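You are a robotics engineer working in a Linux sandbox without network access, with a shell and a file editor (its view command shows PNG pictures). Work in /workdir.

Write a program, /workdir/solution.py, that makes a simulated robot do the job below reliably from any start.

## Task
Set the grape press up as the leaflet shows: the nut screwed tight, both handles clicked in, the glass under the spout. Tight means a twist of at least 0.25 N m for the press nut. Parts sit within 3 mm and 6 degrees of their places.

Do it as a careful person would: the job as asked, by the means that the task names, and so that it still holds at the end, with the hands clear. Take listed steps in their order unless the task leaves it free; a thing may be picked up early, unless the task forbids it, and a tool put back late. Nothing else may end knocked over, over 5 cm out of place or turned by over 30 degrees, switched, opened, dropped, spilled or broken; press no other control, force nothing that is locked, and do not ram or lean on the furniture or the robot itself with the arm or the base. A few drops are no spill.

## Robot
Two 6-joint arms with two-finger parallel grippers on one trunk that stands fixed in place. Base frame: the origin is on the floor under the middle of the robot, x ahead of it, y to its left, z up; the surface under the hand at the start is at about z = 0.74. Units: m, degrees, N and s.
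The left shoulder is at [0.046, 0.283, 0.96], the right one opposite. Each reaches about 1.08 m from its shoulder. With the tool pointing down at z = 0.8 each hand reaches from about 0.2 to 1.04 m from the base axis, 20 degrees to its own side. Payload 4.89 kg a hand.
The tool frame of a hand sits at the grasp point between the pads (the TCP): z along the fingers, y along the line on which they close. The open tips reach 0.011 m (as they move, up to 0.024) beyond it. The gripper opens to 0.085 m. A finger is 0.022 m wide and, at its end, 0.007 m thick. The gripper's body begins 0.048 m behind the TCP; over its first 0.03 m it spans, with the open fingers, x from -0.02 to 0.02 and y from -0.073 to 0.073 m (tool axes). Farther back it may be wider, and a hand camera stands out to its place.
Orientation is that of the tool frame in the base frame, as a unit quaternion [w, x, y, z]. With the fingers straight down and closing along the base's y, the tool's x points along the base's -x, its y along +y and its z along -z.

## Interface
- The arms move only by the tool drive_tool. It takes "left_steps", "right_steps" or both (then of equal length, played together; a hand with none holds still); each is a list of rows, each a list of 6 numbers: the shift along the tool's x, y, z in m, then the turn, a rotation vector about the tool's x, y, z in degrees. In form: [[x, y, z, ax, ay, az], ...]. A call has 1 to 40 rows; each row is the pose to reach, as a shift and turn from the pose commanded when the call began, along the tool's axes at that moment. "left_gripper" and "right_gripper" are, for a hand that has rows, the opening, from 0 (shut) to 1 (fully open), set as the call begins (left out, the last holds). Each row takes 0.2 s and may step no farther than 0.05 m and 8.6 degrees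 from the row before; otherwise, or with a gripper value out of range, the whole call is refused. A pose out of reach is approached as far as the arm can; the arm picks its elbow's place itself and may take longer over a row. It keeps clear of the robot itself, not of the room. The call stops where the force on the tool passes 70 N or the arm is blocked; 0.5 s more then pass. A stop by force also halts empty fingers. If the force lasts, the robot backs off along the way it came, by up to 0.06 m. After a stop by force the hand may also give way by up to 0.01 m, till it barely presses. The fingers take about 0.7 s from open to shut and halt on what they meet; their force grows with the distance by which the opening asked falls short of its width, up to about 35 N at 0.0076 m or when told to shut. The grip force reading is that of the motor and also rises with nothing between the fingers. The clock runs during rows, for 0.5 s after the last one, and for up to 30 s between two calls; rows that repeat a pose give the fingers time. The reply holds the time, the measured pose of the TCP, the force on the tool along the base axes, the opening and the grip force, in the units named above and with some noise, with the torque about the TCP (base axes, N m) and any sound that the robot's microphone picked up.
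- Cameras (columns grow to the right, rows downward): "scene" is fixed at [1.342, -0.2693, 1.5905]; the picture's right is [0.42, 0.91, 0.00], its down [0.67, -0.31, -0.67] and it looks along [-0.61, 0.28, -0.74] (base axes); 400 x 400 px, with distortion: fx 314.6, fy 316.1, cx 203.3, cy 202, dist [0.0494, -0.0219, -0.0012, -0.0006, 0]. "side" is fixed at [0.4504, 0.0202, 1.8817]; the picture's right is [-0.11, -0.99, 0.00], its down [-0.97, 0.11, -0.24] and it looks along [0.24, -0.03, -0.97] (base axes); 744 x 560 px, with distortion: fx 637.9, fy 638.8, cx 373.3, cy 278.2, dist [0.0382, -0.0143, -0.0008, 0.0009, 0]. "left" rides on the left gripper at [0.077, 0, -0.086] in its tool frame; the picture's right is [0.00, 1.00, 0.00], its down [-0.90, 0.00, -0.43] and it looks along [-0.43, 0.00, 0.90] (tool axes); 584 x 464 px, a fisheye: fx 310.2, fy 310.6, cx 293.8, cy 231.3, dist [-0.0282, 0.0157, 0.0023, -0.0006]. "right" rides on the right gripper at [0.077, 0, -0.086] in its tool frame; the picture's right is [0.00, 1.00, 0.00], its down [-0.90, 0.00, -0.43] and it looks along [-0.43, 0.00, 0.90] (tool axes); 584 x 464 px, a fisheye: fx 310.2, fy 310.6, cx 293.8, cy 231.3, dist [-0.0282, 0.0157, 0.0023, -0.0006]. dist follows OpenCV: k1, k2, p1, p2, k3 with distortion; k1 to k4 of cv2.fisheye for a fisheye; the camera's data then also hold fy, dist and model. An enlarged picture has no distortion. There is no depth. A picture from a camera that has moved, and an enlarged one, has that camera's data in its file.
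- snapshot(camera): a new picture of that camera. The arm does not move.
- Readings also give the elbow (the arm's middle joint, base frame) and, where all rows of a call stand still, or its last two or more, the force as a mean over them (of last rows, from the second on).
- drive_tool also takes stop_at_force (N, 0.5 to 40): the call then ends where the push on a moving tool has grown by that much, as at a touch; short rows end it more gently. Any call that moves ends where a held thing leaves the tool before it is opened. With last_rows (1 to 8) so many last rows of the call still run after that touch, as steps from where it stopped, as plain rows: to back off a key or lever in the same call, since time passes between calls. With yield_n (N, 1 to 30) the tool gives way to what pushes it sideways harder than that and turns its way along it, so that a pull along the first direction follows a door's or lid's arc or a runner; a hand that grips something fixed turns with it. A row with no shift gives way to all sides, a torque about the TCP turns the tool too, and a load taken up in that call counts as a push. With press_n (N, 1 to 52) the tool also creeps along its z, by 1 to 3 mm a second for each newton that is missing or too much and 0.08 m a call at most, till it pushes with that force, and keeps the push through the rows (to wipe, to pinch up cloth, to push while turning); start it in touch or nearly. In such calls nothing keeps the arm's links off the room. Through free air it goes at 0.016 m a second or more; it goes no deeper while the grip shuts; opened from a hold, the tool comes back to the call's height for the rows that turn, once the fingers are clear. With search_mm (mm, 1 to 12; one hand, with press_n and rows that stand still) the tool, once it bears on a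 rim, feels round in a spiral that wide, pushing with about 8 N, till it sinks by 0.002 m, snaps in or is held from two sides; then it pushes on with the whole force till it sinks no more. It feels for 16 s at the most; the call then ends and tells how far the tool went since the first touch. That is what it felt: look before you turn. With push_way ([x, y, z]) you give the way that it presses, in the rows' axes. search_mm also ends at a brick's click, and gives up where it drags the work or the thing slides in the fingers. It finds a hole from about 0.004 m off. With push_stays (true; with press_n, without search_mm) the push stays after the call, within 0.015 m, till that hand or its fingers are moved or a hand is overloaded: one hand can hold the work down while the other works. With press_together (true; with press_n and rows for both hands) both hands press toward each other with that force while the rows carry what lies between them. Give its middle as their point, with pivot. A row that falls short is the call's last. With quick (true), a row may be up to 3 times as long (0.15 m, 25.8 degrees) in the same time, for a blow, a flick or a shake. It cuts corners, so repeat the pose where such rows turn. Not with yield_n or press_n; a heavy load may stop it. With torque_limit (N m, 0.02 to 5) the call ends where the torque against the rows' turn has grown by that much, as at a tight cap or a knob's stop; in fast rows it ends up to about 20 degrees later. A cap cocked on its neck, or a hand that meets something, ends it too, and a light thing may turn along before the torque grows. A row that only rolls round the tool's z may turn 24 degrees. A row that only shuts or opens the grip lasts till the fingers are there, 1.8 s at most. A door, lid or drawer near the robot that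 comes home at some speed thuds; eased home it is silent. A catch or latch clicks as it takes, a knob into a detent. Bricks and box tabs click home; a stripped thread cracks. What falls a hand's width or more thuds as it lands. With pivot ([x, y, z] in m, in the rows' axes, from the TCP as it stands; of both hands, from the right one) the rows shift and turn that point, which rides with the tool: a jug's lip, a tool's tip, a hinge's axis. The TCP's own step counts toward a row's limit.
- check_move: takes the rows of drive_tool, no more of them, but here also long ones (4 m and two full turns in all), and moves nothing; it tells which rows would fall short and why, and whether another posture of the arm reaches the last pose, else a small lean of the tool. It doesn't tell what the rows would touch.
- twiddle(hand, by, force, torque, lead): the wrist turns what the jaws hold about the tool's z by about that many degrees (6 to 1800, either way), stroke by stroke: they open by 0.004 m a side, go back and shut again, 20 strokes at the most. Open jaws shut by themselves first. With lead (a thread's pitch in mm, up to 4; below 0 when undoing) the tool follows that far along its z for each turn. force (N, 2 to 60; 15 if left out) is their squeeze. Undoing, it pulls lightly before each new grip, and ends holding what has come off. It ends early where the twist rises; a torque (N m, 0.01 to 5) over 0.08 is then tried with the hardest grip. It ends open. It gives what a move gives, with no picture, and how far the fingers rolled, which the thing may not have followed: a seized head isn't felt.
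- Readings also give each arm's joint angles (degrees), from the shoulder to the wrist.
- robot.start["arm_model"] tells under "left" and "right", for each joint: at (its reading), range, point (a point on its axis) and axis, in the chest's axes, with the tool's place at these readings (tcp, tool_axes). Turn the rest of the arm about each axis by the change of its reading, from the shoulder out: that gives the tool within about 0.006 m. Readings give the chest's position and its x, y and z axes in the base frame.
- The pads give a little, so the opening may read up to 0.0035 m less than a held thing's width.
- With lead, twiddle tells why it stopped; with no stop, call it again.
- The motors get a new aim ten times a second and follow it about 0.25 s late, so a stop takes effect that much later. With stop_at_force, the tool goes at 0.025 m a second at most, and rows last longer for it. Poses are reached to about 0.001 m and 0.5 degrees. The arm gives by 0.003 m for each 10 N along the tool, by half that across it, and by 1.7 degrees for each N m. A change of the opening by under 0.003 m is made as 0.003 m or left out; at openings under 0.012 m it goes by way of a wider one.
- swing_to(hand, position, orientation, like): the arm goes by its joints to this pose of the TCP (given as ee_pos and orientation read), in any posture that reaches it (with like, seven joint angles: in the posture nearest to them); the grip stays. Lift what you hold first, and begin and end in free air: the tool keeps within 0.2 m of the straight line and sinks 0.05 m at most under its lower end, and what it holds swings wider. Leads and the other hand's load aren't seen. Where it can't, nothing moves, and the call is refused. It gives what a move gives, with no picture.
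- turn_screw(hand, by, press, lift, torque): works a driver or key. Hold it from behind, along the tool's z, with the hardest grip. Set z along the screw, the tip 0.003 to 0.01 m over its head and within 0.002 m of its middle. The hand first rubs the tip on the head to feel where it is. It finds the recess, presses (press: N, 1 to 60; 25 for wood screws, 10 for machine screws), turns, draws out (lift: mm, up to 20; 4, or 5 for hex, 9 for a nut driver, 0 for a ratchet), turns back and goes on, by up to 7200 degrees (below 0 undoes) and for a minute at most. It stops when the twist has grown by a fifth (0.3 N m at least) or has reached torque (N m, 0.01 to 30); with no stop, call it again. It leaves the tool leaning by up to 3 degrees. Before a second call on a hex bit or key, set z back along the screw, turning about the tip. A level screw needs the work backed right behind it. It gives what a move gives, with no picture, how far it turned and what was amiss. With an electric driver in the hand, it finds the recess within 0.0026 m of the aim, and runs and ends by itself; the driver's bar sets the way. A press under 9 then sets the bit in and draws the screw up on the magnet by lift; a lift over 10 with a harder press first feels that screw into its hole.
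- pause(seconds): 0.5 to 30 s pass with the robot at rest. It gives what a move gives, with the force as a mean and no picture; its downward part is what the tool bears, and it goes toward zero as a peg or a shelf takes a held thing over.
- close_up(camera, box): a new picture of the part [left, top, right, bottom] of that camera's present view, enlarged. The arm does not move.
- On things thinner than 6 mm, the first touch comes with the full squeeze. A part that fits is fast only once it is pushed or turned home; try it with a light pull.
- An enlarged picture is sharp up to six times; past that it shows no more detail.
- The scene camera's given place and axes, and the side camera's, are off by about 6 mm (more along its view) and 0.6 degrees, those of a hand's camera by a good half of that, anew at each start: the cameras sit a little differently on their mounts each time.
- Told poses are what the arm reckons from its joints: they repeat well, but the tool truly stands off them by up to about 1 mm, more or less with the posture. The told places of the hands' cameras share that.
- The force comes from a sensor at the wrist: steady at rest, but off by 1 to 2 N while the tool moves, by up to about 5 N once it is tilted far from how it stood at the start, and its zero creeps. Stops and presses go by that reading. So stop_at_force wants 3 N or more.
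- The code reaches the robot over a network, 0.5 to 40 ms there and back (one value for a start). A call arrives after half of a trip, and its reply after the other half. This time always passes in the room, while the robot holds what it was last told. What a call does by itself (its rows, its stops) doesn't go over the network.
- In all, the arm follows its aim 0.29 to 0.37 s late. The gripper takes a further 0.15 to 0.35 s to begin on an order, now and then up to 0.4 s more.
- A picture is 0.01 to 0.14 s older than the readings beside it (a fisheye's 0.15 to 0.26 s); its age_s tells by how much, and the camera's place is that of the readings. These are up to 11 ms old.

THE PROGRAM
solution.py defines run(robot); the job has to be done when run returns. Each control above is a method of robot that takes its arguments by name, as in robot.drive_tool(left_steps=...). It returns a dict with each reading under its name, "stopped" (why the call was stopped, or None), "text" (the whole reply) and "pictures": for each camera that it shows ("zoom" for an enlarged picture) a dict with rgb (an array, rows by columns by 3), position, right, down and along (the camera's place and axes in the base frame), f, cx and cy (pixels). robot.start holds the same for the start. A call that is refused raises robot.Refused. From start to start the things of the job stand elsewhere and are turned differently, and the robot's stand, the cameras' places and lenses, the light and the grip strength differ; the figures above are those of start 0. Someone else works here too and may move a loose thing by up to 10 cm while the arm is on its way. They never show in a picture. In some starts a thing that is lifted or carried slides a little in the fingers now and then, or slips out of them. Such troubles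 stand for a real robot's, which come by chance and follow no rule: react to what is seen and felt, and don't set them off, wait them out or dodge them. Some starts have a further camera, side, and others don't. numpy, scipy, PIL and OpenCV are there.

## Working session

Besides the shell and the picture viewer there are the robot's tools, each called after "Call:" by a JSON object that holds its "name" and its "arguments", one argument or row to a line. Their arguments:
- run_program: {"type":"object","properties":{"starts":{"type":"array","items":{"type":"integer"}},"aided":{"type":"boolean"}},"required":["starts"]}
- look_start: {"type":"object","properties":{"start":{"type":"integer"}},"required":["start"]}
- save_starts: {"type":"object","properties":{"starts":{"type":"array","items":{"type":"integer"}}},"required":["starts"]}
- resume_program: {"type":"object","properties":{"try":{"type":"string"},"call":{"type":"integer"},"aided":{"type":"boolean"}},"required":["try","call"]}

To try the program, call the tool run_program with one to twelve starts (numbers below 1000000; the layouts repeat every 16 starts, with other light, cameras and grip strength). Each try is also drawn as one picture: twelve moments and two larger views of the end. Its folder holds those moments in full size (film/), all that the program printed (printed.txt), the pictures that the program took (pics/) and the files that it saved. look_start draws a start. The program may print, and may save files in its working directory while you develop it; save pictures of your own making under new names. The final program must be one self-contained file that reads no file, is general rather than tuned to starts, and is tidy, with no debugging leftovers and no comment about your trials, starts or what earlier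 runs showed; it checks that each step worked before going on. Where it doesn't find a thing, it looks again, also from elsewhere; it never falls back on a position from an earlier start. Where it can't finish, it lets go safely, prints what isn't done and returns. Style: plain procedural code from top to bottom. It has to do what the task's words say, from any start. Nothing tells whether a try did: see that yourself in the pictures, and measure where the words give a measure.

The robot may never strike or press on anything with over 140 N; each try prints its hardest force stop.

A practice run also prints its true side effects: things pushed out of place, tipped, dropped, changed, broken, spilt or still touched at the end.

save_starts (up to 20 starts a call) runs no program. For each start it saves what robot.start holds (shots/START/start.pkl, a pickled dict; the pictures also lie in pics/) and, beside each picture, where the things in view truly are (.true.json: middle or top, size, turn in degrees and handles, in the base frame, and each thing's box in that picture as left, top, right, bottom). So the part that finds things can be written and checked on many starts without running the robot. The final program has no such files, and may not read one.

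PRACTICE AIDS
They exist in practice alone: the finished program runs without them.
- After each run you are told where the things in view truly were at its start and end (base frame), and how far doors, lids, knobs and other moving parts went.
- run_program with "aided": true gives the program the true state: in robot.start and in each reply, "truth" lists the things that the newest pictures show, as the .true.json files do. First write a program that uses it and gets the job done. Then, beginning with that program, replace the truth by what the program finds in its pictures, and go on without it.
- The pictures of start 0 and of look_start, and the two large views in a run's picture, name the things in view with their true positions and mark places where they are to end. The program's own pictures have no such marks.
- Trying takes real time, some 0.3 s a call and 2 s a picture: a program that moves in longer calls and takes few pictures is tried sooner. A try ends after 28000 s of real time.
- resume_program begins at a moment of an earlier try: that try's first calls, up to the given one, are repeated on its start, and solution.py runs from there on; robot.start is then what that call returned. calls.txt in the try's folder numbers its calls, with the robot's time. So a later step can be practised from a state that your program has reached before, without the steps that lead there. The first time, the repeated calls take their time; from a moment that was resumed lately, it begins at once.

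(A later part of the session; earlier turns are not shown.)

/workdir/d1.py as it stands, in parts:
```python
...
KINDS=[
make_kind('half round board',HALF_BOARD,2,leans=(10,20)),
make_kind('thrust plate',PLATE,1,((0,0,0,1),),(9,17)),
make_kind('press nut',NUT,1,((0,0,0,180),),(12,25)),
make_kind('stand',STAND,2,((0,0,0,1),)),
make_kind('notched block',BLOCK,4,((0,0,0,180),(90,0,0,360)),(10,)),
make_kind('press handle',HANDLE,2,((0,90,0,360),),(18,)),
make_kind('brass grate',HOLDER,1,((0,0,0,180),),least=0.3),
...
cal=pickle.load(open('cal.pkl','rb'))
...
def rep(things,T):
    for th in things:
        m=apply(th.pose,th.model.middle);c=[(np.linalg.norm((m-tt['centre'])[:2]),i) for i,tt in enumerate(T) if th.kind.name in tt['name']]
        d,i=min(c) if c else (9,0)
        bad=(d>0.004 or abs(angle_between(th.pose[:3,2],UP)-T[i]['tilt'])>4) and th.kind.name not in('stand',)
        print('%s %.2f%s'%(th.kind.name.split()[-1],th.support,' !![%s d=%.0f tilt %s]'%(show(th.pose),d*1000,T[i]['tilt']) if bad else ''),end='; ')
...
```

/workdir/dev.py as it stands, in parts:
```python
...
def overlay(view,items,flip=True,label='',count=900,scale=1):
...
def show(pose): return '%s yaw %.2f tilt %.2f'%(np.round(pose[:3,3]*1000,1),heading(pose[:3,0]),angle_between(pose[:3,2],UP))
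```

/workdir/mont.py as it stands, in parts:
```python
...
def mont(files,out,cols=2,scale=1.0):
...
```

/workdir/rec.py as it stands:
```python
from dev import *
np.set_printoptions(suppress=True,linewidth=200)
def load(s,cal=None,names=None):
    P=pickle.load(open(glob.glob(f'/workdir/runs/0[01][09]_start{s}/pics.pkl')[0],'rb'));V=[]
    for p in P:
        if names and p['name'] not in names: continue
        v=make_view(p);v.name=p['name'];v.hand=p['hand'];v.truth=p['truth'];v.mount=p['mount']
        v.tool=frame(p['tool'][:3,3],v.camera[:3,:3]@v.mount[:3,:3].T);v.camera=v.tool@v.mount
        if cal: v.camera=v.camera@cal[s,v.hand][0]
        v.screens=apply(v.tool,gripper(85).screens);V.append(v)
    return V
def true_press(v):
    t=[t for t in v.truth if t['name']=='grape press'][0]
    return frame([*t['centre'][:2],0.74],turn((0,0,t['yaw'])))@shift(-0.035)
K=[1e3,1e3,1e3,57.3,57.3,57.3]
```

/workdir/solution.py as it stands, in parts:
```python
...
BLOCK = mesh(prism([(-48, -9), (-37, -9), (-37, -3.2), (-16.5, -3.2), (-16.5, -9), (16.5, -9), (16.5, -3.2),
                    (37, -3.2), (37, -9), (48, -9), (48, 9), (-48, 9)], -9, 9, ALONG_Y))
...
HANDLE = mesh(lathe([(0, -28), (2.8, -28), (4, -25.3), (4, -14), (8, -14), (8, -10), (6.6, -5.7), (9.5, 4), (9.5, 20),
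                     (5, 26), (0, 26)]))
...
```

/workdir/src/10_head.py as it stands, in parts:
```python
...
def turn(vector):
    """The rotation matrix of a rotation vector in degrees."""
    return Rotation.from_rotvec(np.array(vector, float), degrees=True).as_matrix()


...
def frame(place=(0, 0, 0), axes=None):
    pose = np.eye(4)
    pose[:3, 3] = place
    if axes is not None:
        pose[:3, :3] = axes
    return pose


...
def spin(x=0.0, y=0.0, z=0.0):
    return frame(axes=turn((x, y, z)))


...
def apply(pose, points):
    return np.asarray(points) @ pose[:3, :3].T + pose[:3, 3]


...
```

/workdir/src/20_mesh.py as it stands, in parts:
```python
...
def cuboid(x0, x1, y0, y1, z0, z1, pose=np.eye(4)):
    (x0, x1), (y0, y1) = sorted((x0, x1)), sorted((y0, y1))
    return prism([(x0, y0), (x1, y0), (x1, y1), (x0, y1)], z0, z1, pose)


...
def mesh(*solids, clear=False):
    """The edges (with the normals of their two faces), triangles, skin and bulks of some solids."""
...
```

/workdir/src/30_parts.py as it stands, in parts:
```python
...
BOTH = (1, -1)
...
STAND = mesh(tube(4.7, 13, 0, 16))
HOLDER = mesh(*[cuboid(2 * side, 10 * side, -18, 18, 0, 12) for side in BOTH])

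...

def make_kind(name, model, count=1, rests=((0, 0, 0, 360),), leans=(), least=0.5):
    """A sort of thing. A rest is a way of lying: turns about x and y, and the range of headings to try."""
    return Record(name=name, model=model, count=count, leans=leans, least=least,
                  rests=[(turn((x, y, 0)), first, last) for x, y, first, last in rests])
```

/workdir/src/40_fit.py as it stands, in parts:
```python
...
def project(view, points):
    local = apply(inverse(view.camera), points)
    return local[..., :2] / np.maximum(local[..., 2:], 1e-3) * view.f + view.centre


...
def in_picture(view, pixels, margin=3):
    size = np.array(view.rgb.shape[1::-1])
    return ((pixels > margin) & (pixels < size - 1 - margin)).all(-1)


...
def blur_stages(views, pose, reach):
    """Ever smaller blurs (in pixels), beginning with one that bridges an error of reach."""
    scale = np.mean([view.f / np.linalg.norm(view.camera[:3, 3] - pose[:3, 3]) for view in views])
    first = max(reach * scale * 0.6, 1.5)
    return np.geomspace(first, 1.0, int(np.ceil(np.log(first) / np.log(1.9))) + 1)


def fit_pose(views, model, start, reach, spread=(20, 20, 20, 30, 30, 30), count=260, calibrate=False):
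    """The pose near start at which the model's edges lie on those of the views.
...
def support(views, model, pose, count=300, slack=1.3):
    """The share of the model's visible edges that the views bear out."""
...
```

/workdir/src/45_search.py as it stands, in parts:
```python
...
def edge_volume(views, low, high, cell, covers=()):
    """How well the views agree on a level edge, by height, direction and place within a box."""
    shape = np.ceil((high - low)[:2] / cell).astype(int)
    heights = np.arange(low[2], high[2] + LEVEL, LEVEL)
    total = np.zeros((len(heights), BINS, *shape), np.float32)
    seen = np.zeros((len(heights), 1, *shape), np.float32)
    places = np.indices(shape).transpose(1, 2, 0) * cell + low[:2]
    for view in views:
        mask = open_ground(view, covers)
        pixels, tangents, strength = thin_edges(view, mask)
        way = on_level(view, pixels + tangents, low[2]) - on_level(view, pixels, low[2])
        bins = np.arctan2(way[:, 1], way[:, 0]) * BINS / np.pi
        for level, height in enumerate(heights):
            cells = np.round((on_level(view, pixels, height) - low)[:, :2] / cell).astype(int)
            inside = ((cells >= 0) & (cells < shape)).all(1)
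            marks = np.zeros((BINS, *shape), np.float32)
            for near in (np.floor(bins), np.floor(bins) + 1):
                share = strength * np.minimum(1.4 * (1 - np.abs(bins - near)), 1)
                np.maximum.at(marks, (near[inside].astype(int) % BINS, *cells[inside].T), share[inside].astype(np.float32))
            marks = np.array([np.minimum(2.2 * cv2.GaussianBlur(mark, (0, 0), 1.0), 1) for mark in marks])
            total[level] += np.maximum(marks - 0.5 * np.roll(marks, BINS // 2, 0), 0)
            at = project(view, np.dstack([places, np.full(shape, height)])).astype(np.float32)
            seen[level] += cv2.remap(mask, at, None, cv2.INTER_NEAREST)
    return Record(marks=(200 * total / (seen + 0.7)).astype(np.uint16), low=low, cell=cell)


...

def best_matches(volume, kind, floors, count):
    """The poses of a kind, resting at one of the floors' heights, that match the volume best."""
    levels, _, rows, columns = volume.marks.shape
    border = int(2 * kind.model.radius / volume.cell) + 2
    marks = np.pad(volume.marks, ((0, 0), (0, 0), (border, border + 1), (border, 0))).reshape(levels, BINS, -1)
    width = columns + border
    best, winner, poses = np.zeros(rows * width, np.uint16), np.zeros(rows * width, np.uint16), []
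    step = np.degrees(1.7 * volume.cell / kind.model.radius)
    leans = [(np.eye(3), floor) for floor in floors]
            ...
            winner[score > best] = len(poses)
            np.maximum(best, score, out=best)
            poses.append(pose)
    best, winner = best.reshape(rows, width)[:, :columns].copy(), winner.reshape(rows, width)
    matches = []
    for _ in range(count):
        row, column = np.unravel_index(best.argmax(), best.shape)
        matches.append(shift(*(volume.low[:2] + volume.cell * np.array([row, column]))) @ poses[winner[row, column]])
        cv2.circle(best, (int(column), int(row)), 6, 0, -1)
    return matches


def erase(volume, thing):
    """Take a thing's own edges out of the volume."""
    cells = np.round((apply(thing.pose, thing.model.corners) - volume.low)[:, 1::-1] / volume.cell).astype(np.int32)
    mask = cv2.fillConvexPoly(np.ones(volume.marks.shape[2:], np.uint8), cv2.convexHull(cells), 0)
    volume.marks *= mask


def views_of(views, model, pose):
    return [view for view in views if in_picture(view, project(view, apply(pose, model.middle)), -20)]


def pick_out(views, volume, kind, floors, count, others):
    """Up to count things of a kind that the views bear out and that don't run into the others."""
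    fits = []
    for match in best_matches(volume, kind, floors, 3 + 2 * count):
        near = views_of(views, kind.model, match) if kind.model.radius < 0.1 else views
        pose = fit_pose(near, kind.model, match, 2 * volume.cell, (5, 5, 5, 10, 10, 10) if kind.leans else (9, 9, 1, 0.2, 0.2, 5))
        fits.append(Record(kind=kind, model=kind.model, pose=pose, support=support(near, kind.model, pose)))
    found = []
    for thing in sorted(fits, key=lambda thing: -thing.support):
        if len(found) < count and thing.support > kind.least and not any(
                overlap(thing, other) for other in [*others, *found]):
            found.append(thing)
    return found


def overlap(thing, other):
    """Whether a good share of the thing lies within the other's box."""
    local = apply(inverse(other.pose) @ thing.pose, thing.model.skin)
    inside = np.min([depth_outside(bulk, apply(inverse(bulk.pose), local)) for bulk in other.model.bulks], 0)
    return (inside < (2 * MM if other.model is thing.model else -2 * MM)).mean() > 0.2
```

View /workdir/v/a.png

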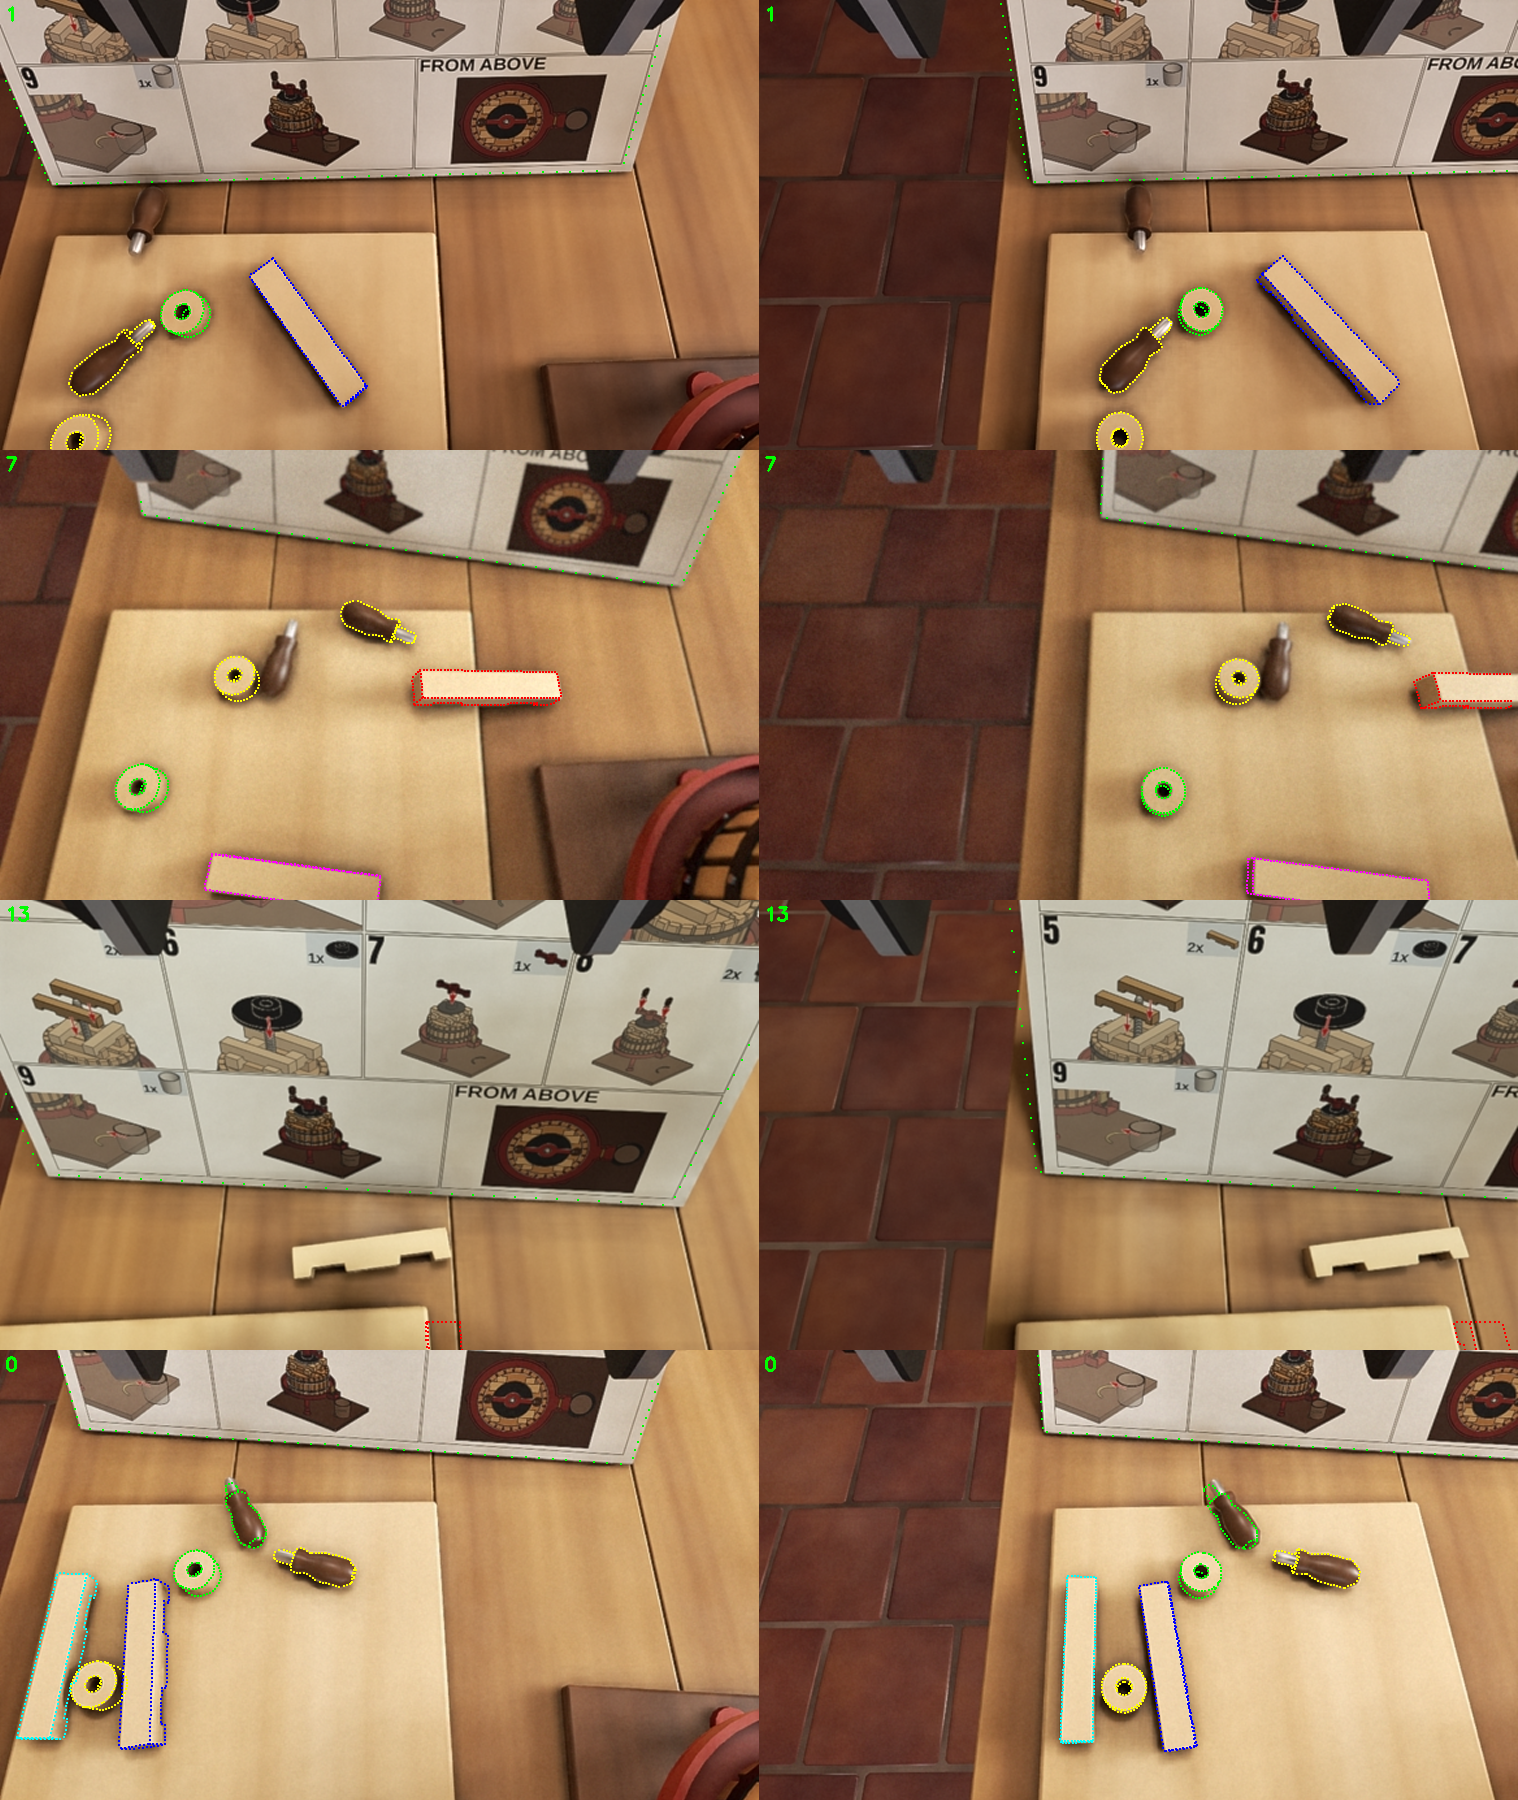

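```bash
cd /workdir && python - <<'EOF'
s=open('src/45_search.py').read()
s=s.replace("(seen + 0.7)","(seen + 0.4)")
s=s.replace('''        cv2.circle(best, (int(column), int(row)), 6, 0, -1)
''','''        cv2.fillConvexPoly(best, footprint(volume, kind.model, matches[-1], 0.6 if kind.model.radius < 0.1 else 0.1), 0)
        cv2.circle(best, (int(column), int(row)), 4, 0, -1)
''')
a=s.index('def erase(');b=s.index('def overlap')
s=s[:a]+'''def erase(volume, thing):
    """Take a thing's own edges out of the volume."""
    volume.marks *= cv2.fillConvexPoly(np.ones(volume.marks.shape[2:], np.uint8), footprint(volume, thing.model, thing.pose, 1), 0)


def views_of(views, model, pose):
    return [view for view in views if in_picture(view, project(view, apply(pose, model.middle)), -20).any()
            or model.radius > 0.1]


def best_fit(views, kind, start, reach):
    """The thing of this kind near start, tried also in the poses that look much the same."""
    spread = (5, 5, 5, 10, 10, 10) if kind.leans else (9, 9, 1, 0.2, 0.2, 5)
    views = views_of(views, kind.model, start)
    thing = Record(kind=kind, model=kind.model, pose=start, support=0)
    for twin in [np.eye(4), *kind.twins]:
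        pose = fit_pose(views, kind.model, start @ twin, reach, spread)
        borne = support(views, kind.model, pose)
        if borne > thing.support:
            thing.pose, thing.support = pose, borne
        if thing.support < 0.6 * kind.least:
            break
    return thing


def pick_out(views, volume, kind, floors, count, others):
    """Up to count things of a kind that the views bear out and that don't run into the others."""
    fits = [best_fit(views, kind, match, 2 * volume.cell) for match in best_matches(volume, kind, floors, 8 + 4 * count)]
    found = []
    for thing in sorted(fits, key=lambda thing: -thing.support):
        if len(found) < count and thing.support > kind.least and not any(
                overlap(thing, other) for other in [*others, *found]):
            found.append(thing)
    return found


'''+s[b:]
s=s.replace('def best_matches','''def footprint(volume, model, pose, scale):
    """The outline in the volume's cells of the model at this pose, scaled about its middle."""
    corners = apply(pose, model.middle + scale * (model.corners - model.middle))
    return cv2.convexHull(np.round((corners - volume.low)[:, 1::-1] / volume.cell).astype(np.int32))


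def best_matches''')
open('src/45_search.py','w').write(s)
s=open('src/30_parts.py').read()
s=s.replace("leans=(), least=0.5):","leans=(), twins=(), least=0.5):").replace("leans=leans, least=least","leans=leans, twins=twins, least=least")
s=s.replace("HOLDER = mesh(*[cuboid(2 * side, 10 * side, -18, 18, 0, 12) for side in BOTH])","HOLDER = mesh(*[cuboid(2.2 * side, 10.2 * side, -18, 18, 0, 12) for side in BOTH])")
open('src/30_parts.py','w').write(s)
s=open('d1.py').read()
s=s.replace("((0,0,0,180),(90,0,0,360)),(10,))","((0,0,0,180),),(10,),[spin(x=a) for a in (90,180,270)])").replace("((0,90,0,360),),(18,))","((0,90,0,360),),(18,),[spin(x=180)])")
s=s.replace("not in('stand',)","not in('stand','press leaflet')").replace("-T[i]['tilt'])>4","-T[i]['tilt'])>9")
open('d1.py','w').write(s)
EOF
export OMP_NUM_THREADS=1 OPENBLAS_NUM_THREADS=1; (python d1.py 0 1 2 3 4 5 6 7 > o1.txt 2>&1 &  python d1.py 8 9 10 11 12 13 14 15 > o2.txt 2>&1; wait); cat o1.txt o2.txt | grep -v '^$' | sed 's/^press.*leaflet/leaflet/'
```

```text
== 0
leaflet 0.90; board 0.68; board 0.65; board 0.79; board 0.78; plate 0.69; nut 0.72; stand 0.85; stand 0.78; block 0.83; block 0.83; block 0.82; block 0.80; handle 0.82; handle 0.60; grate 0.72; glass 0.57; 17.2 s
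== 1
leaflet 0.82; board 0.82; board 0.82; board 0.83; board 0.82; plate 0.73; nut 0.77; stand 0.82; stand 0.81; block 0.86; block 0.85; block 0.84; block 0.82; handle 0.74; handle 0.56 !![[360.9 -50.9 756.4] yaw -39.55 tilt 76.51 d=560 tilt 90]; grate 0.71; glass 0.66; 17.4 s
== 2
leaflet 0.75; board 0.72; board 0.70; board 0.84; board 0.81; plate 0.77; nut 0.73; stand 0.81; stand 0.81; block 0.88; block 0.87; block 0.84; block 0.79; handle 0.78; handle 0.77; grate 0.34 !![[ 751.4 -104.8  749.7] yaw 87.86 tilt 0.05 d=214 tilt 0]; glass 0.62; 18.7 s
== 3
leaflet 0.66; board 0.84; board 0.81; board 0.87; board 0.77; plate 0.68; nut 0.72; stand 0.85; stand 0.77; block 0.86; block 0.85; block 0.84; block 0.82; handle 0.74; handle 0.62; grate 0.71; glass 0.67; 19.4 s
== 4
leaflet 0.83; board 0.72; board 0.71; board 0.82; board 0.78; plate 0.72; nut 0.78; stand 0.88; stand 0.82; block 0.89; block 0.83; block 0.83; block 0.82; handle 0.80; handle 0.71; grate 0.47 !![[ 760.  -151.2  739.8] yaw 90.00 tilt 0.06 d=210 tilt 0]; glass 0.64; 19.8 s
numpy/_core/fromnumeric.py:3860: RuntimeWarning: Mean of empty slice.
  return _methods._mean(a, axis=axis, dtype=dtype,
numpy/_core/_methods.py:144: RuntimeWarning: invalid value encountered in scalar divide
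  ret = ret.dtype.type(ret / rcount)
== 5
leaflet 0.91; board 0.77; board 0.71; board 0.86; board 0.82; plate 0.68; nut 0.77; stand 0.82; stand 0.80; block 0.87; block 0.84; block 0.76; block 0.72 !![[ 771.5 -339.9  762.1] yaw 178.49 tilt 12.58 d=3 tilt 0]; handle 0.73; handle 0.70; grate 0.75; Traceback (most recent call last):
  File "/workdir/d1.py", line 40, in <module>
    new=pick_out(V,vol,k,(0.74,0.752),k.count,[press]+big+boards+found)
  File "/workdir/src/45_search.py", line 137, in pick_out
    fits = [best_fit(views, kind, match, 2 * volume.cell) for match in best_matches(volume, kind, floors, 8 + 4 * count)]
            ~~~~~~~~^^^^^^^^^^^^^^^^^^^^^^^^^^^^^^^^^^^^^
  File "/workdir/src/45_search.py", line 126, in best_fit
    pose = fit_pose(views, kind.model, start @ twin, reach, spread)
  File "/workdir/src/40_fit.py", line 132, in fit_pose
    for blur in blur_stages(views, start, reach):
                ~~~~~~~~~~~^^^^^^^^^^^^^^^^^^^^^
  File "/workdir/src/40_fit.py", line 120, in blur_stages
    return np.geomspace(first, 1.0, int(np.ceil(np.log(first) / np.log(1.9))) + 1)
                                    ~~~^^^^^^^^^^^^^^^^^^^^^^^^^^^^^^^^^^^^^^
ValueError: cannot convert float NaN to integer
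== 8
leaflet 0.81; board 0.81; board 0.74; board 0.85; board 0.70; plate 0.65; nut 0.75; stand 0.72; stand 0.70; block 0.84; block 0.82; block 0.79; block 0.79; handle 0.67; handle 0.60; grate 0.75; glass 0.66; 17.9 s
== 9
leaflet 0.84; board 0.76; board 0.68; board 0.74; board 0.72; plate 0.68; nut 0.74; stand 0.76; stand 0.76; block 0.84; block 0.81; block 0.77; block 0.77; handle 0.67; handle 0.64; grate 0.45 !![[ 598.3 -202.   738.6] yaw 91.46 tilt 0.04 d=221 tilt 0]; glass 0.60; 18.3 s
== 10
leaflet 0.86; board 0.71; board 0.67; board 0.86; board 0.83; plate 0.71; nut 0.79; stand 0.83; stand 0.81; block 0.89; block 0.87; block 0.86; block 0.80; handle 0.73; handle 0.55; grate 0.72; glass 0.67; 18.2 s
== 11
leaflet 0.76; board 0.77 !![[ 620.6 -228.6  742.3] yaw 175.93 tilt 0.19 d=4 tilt 0]; board 0.61; board 0.84 !![[ 415.4 -196.8  745.4] yaw -149.41 tilt 0.21 d=5 tilt 0]; board 0.65; plate 0.63; nut 0.78 !![[ 742.4 -313.8  757.2] yaw 84.80 tilt 0.69 d=5 tilt 0]; stand 0.64; stand 0.60; block 0.81 !![[ 649.2 -177.4  766.9] yaw 170.93 tilt 4.40 d=5 tilt 0]; block 0.73; block 0.70; block 0.64; handle 0.61; MISSING press handle; grate 0.41 !![[629.4 189.6 739. ] yaw 89.02 tilt 0.04 d=491 tilt 0]; glass 0.66 !![[ 497.8 -344.5  757.9] yaw -3.92 tilt 0.07 d=5 tilt 0]; 18.6 s
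== 12
leaflet 0.74; board 0.75; board 0.72; board 0.86; board 0.76; plate 0.71; nut 0.73; stand 0.84; stand 0.81; block 0.85; block 0.84; block 0.82; block 0.80; handle 0.81; handle 0.73; grate 0.72; glass 0.60; 18.8 s
== 13
leaflet 0.65; board 0.88; board 0.78; board 0.83; board 0.80; plate 0.71; nut 0.77; stand 0.84; stand 0.78; block 0.85; block 0.85; block 0.78; block 0.76 !![[794.4 302.5 748.1] yaw 96.89 tilt 2.23 d=2 tilt 90]; handle 0.72; handle 0.71; grate 0.73; glass 0.64; 18.3 s
== 14
leaflet 0.85; board 0.76; board 0.73; board 0.87; board 0.83; plate 0.71; nut 0.74; stand 0.76; stand 0.75; block 0.86; block 0.84; block 0.81; block 0.78; handle 0.77; handle 0.62; grate 0.41 !![[ 585.5 -202.1  738.1] yaw 87.76 tilt 0.05 d=225 tilt 0]; glass 0.64; 20.3 s
== 15
leaflet 0.91; board 0.83; board 0.80; board 0.80; board 0.77; plate 0.73; nut 0.76; stand 0.90; stand 0.80; block 0.87; block 0.86; block 0.83; block 0.82; handle 0.75; handle 0.67; grate 0.73; glass 0.64; 18.4 s
```

```bash
cd /workdir && sed -i 's/    scale = np.mean(\[view.f \/ np.linalg.norm(view.camera\[:3, 3\] - pose\[:3, 3\]) for view in views\])/    scale = sum(view.f \/ np.linalg.norm(view.camera[:3, 3] - pose[:3, 3]) for view in views) \/ max(len(views), 1)/' src/40_fit.py && cat > d4.py <<'EOF'
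from d1 import *
ims=[]
V=[v for v in load(13,cal,names=['survey']) if v.hand=='left']
q=frame([.793,.302,.749],turn((0,0,97)))
for a in (0,90,180,270):
    vs=views_of(V,BLOCK,q);p=fit_pose(vs,BLOCK,q@spin(x=a),0.004,(5,5,5,10,10,10));print(a,show(p),np.round([support([v],BLOCK,p) for v in vs],2))
    if a in(0,90,270):
        for v in vs[:4]:
            im=overlay(v,[(BLOCK,p)],flip=False,count=200,scale=2);c=(project(v,p[:3,3])*2).astype(int);im=np.pad(im,((200,200),(200,200),(0,0)));ims.append(im[c[1]+100:c[1]+300,c[0]+50:c[0]+350])
V=[v for v in load(1,cal,names=['survey']) if v.hand=='left']
b=max((best_fit(V,KINDS[5],frame([.883,.3,.756],turn((0,0,y))@turn((0,110,0))),0.004) for y in range(0,360,15)),key=lambda t:t.support);p=b.pose;print(show(p),b.support)
for v in views_of(V,HANDLE,p)[:4]:
    im=overlay(v,[(HANDLE,p)],flip=False,count=100,scale=2);c=(project(v,p[:3,3])*2).astype(int);im=np.pad(im,((200,200),(200,200),(0,0)));ims.append(im[c[1]+100:c[1]+300,c[0]+50:c[0]+350])
mont(ims,'v/a.png',4,1.3)
V=[v for v in load(11,cal,names=['press']) if v.hand=='left'];q=cal[11,'left'][1]
for v in V: print(v.tool[:3,3],show(true_press(v)),show(fit_pose([v],FINE_PRESS,q,0.004,(9,9,9,1,1,5),1000)))
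EOF
python d4.py
```

```text
0 [794.4 302.5 748.1] yaw 96.88 tilt 2.43 [0.   0.66 0.85 0.84 0.68 0.  ]
90 [794.2 302.5 748.8] yaw 96.97 tilt 87.03 [0.   0.7  0.89 0.85 0.7  0.  ]
180 [794.6 302.5 748.9] yaw 96.89 tilt 175.99 [0.   0.6  0.71 0.65 0.54 0.  ]
270 [794.5 302.7 749.1] yaw 96.90 tilt 93.71 [0.   0.58 0.69 0.63 0.58 0.  ]
[883.5 299.5 755.9] yaw 168.03 tilt 110.83 0.6230699616376438
[0.5595 0.056  1.0583] [500.   96.2 740. ] yaw -2.00 tilt 0.00 [500.4  97.  738.9] yaw -2.92 tilt 0.35
[ 0.5014 -0.0703  1.0121] [500.   96.2 740. ] yaw -2.00 tilt 0.00 [499.1  97.3 738.6] yaw -2.68 tilt 0.42
[0.5796 0.0365 1.0579] [500.   96.2 740. ] yaw -2.00 tilt 0.00 [501.1  95.8 739. ] yaw -2.87 tilt 0.18
[0.5596 0.0309 1.0578] [500.   96.2 740. ] yaw -2.00 tilt 0.00 [500.3  96.1 739.4] yaw -2.90 tilt 0.32
[0.5672 0.1747 1.0129] [500.   96.2 740. ] yaw -2.00 tilt 0.00 [501.8  96.3 739.5] yaw -2.83 tilt 0.35
[0.6242 0.0438 1.0501] [500.   96.2 740. ] yaw -2.00 tilt 0.00 [499.8  95.9 738.2] yaw -2.78 tilt 0.39
```

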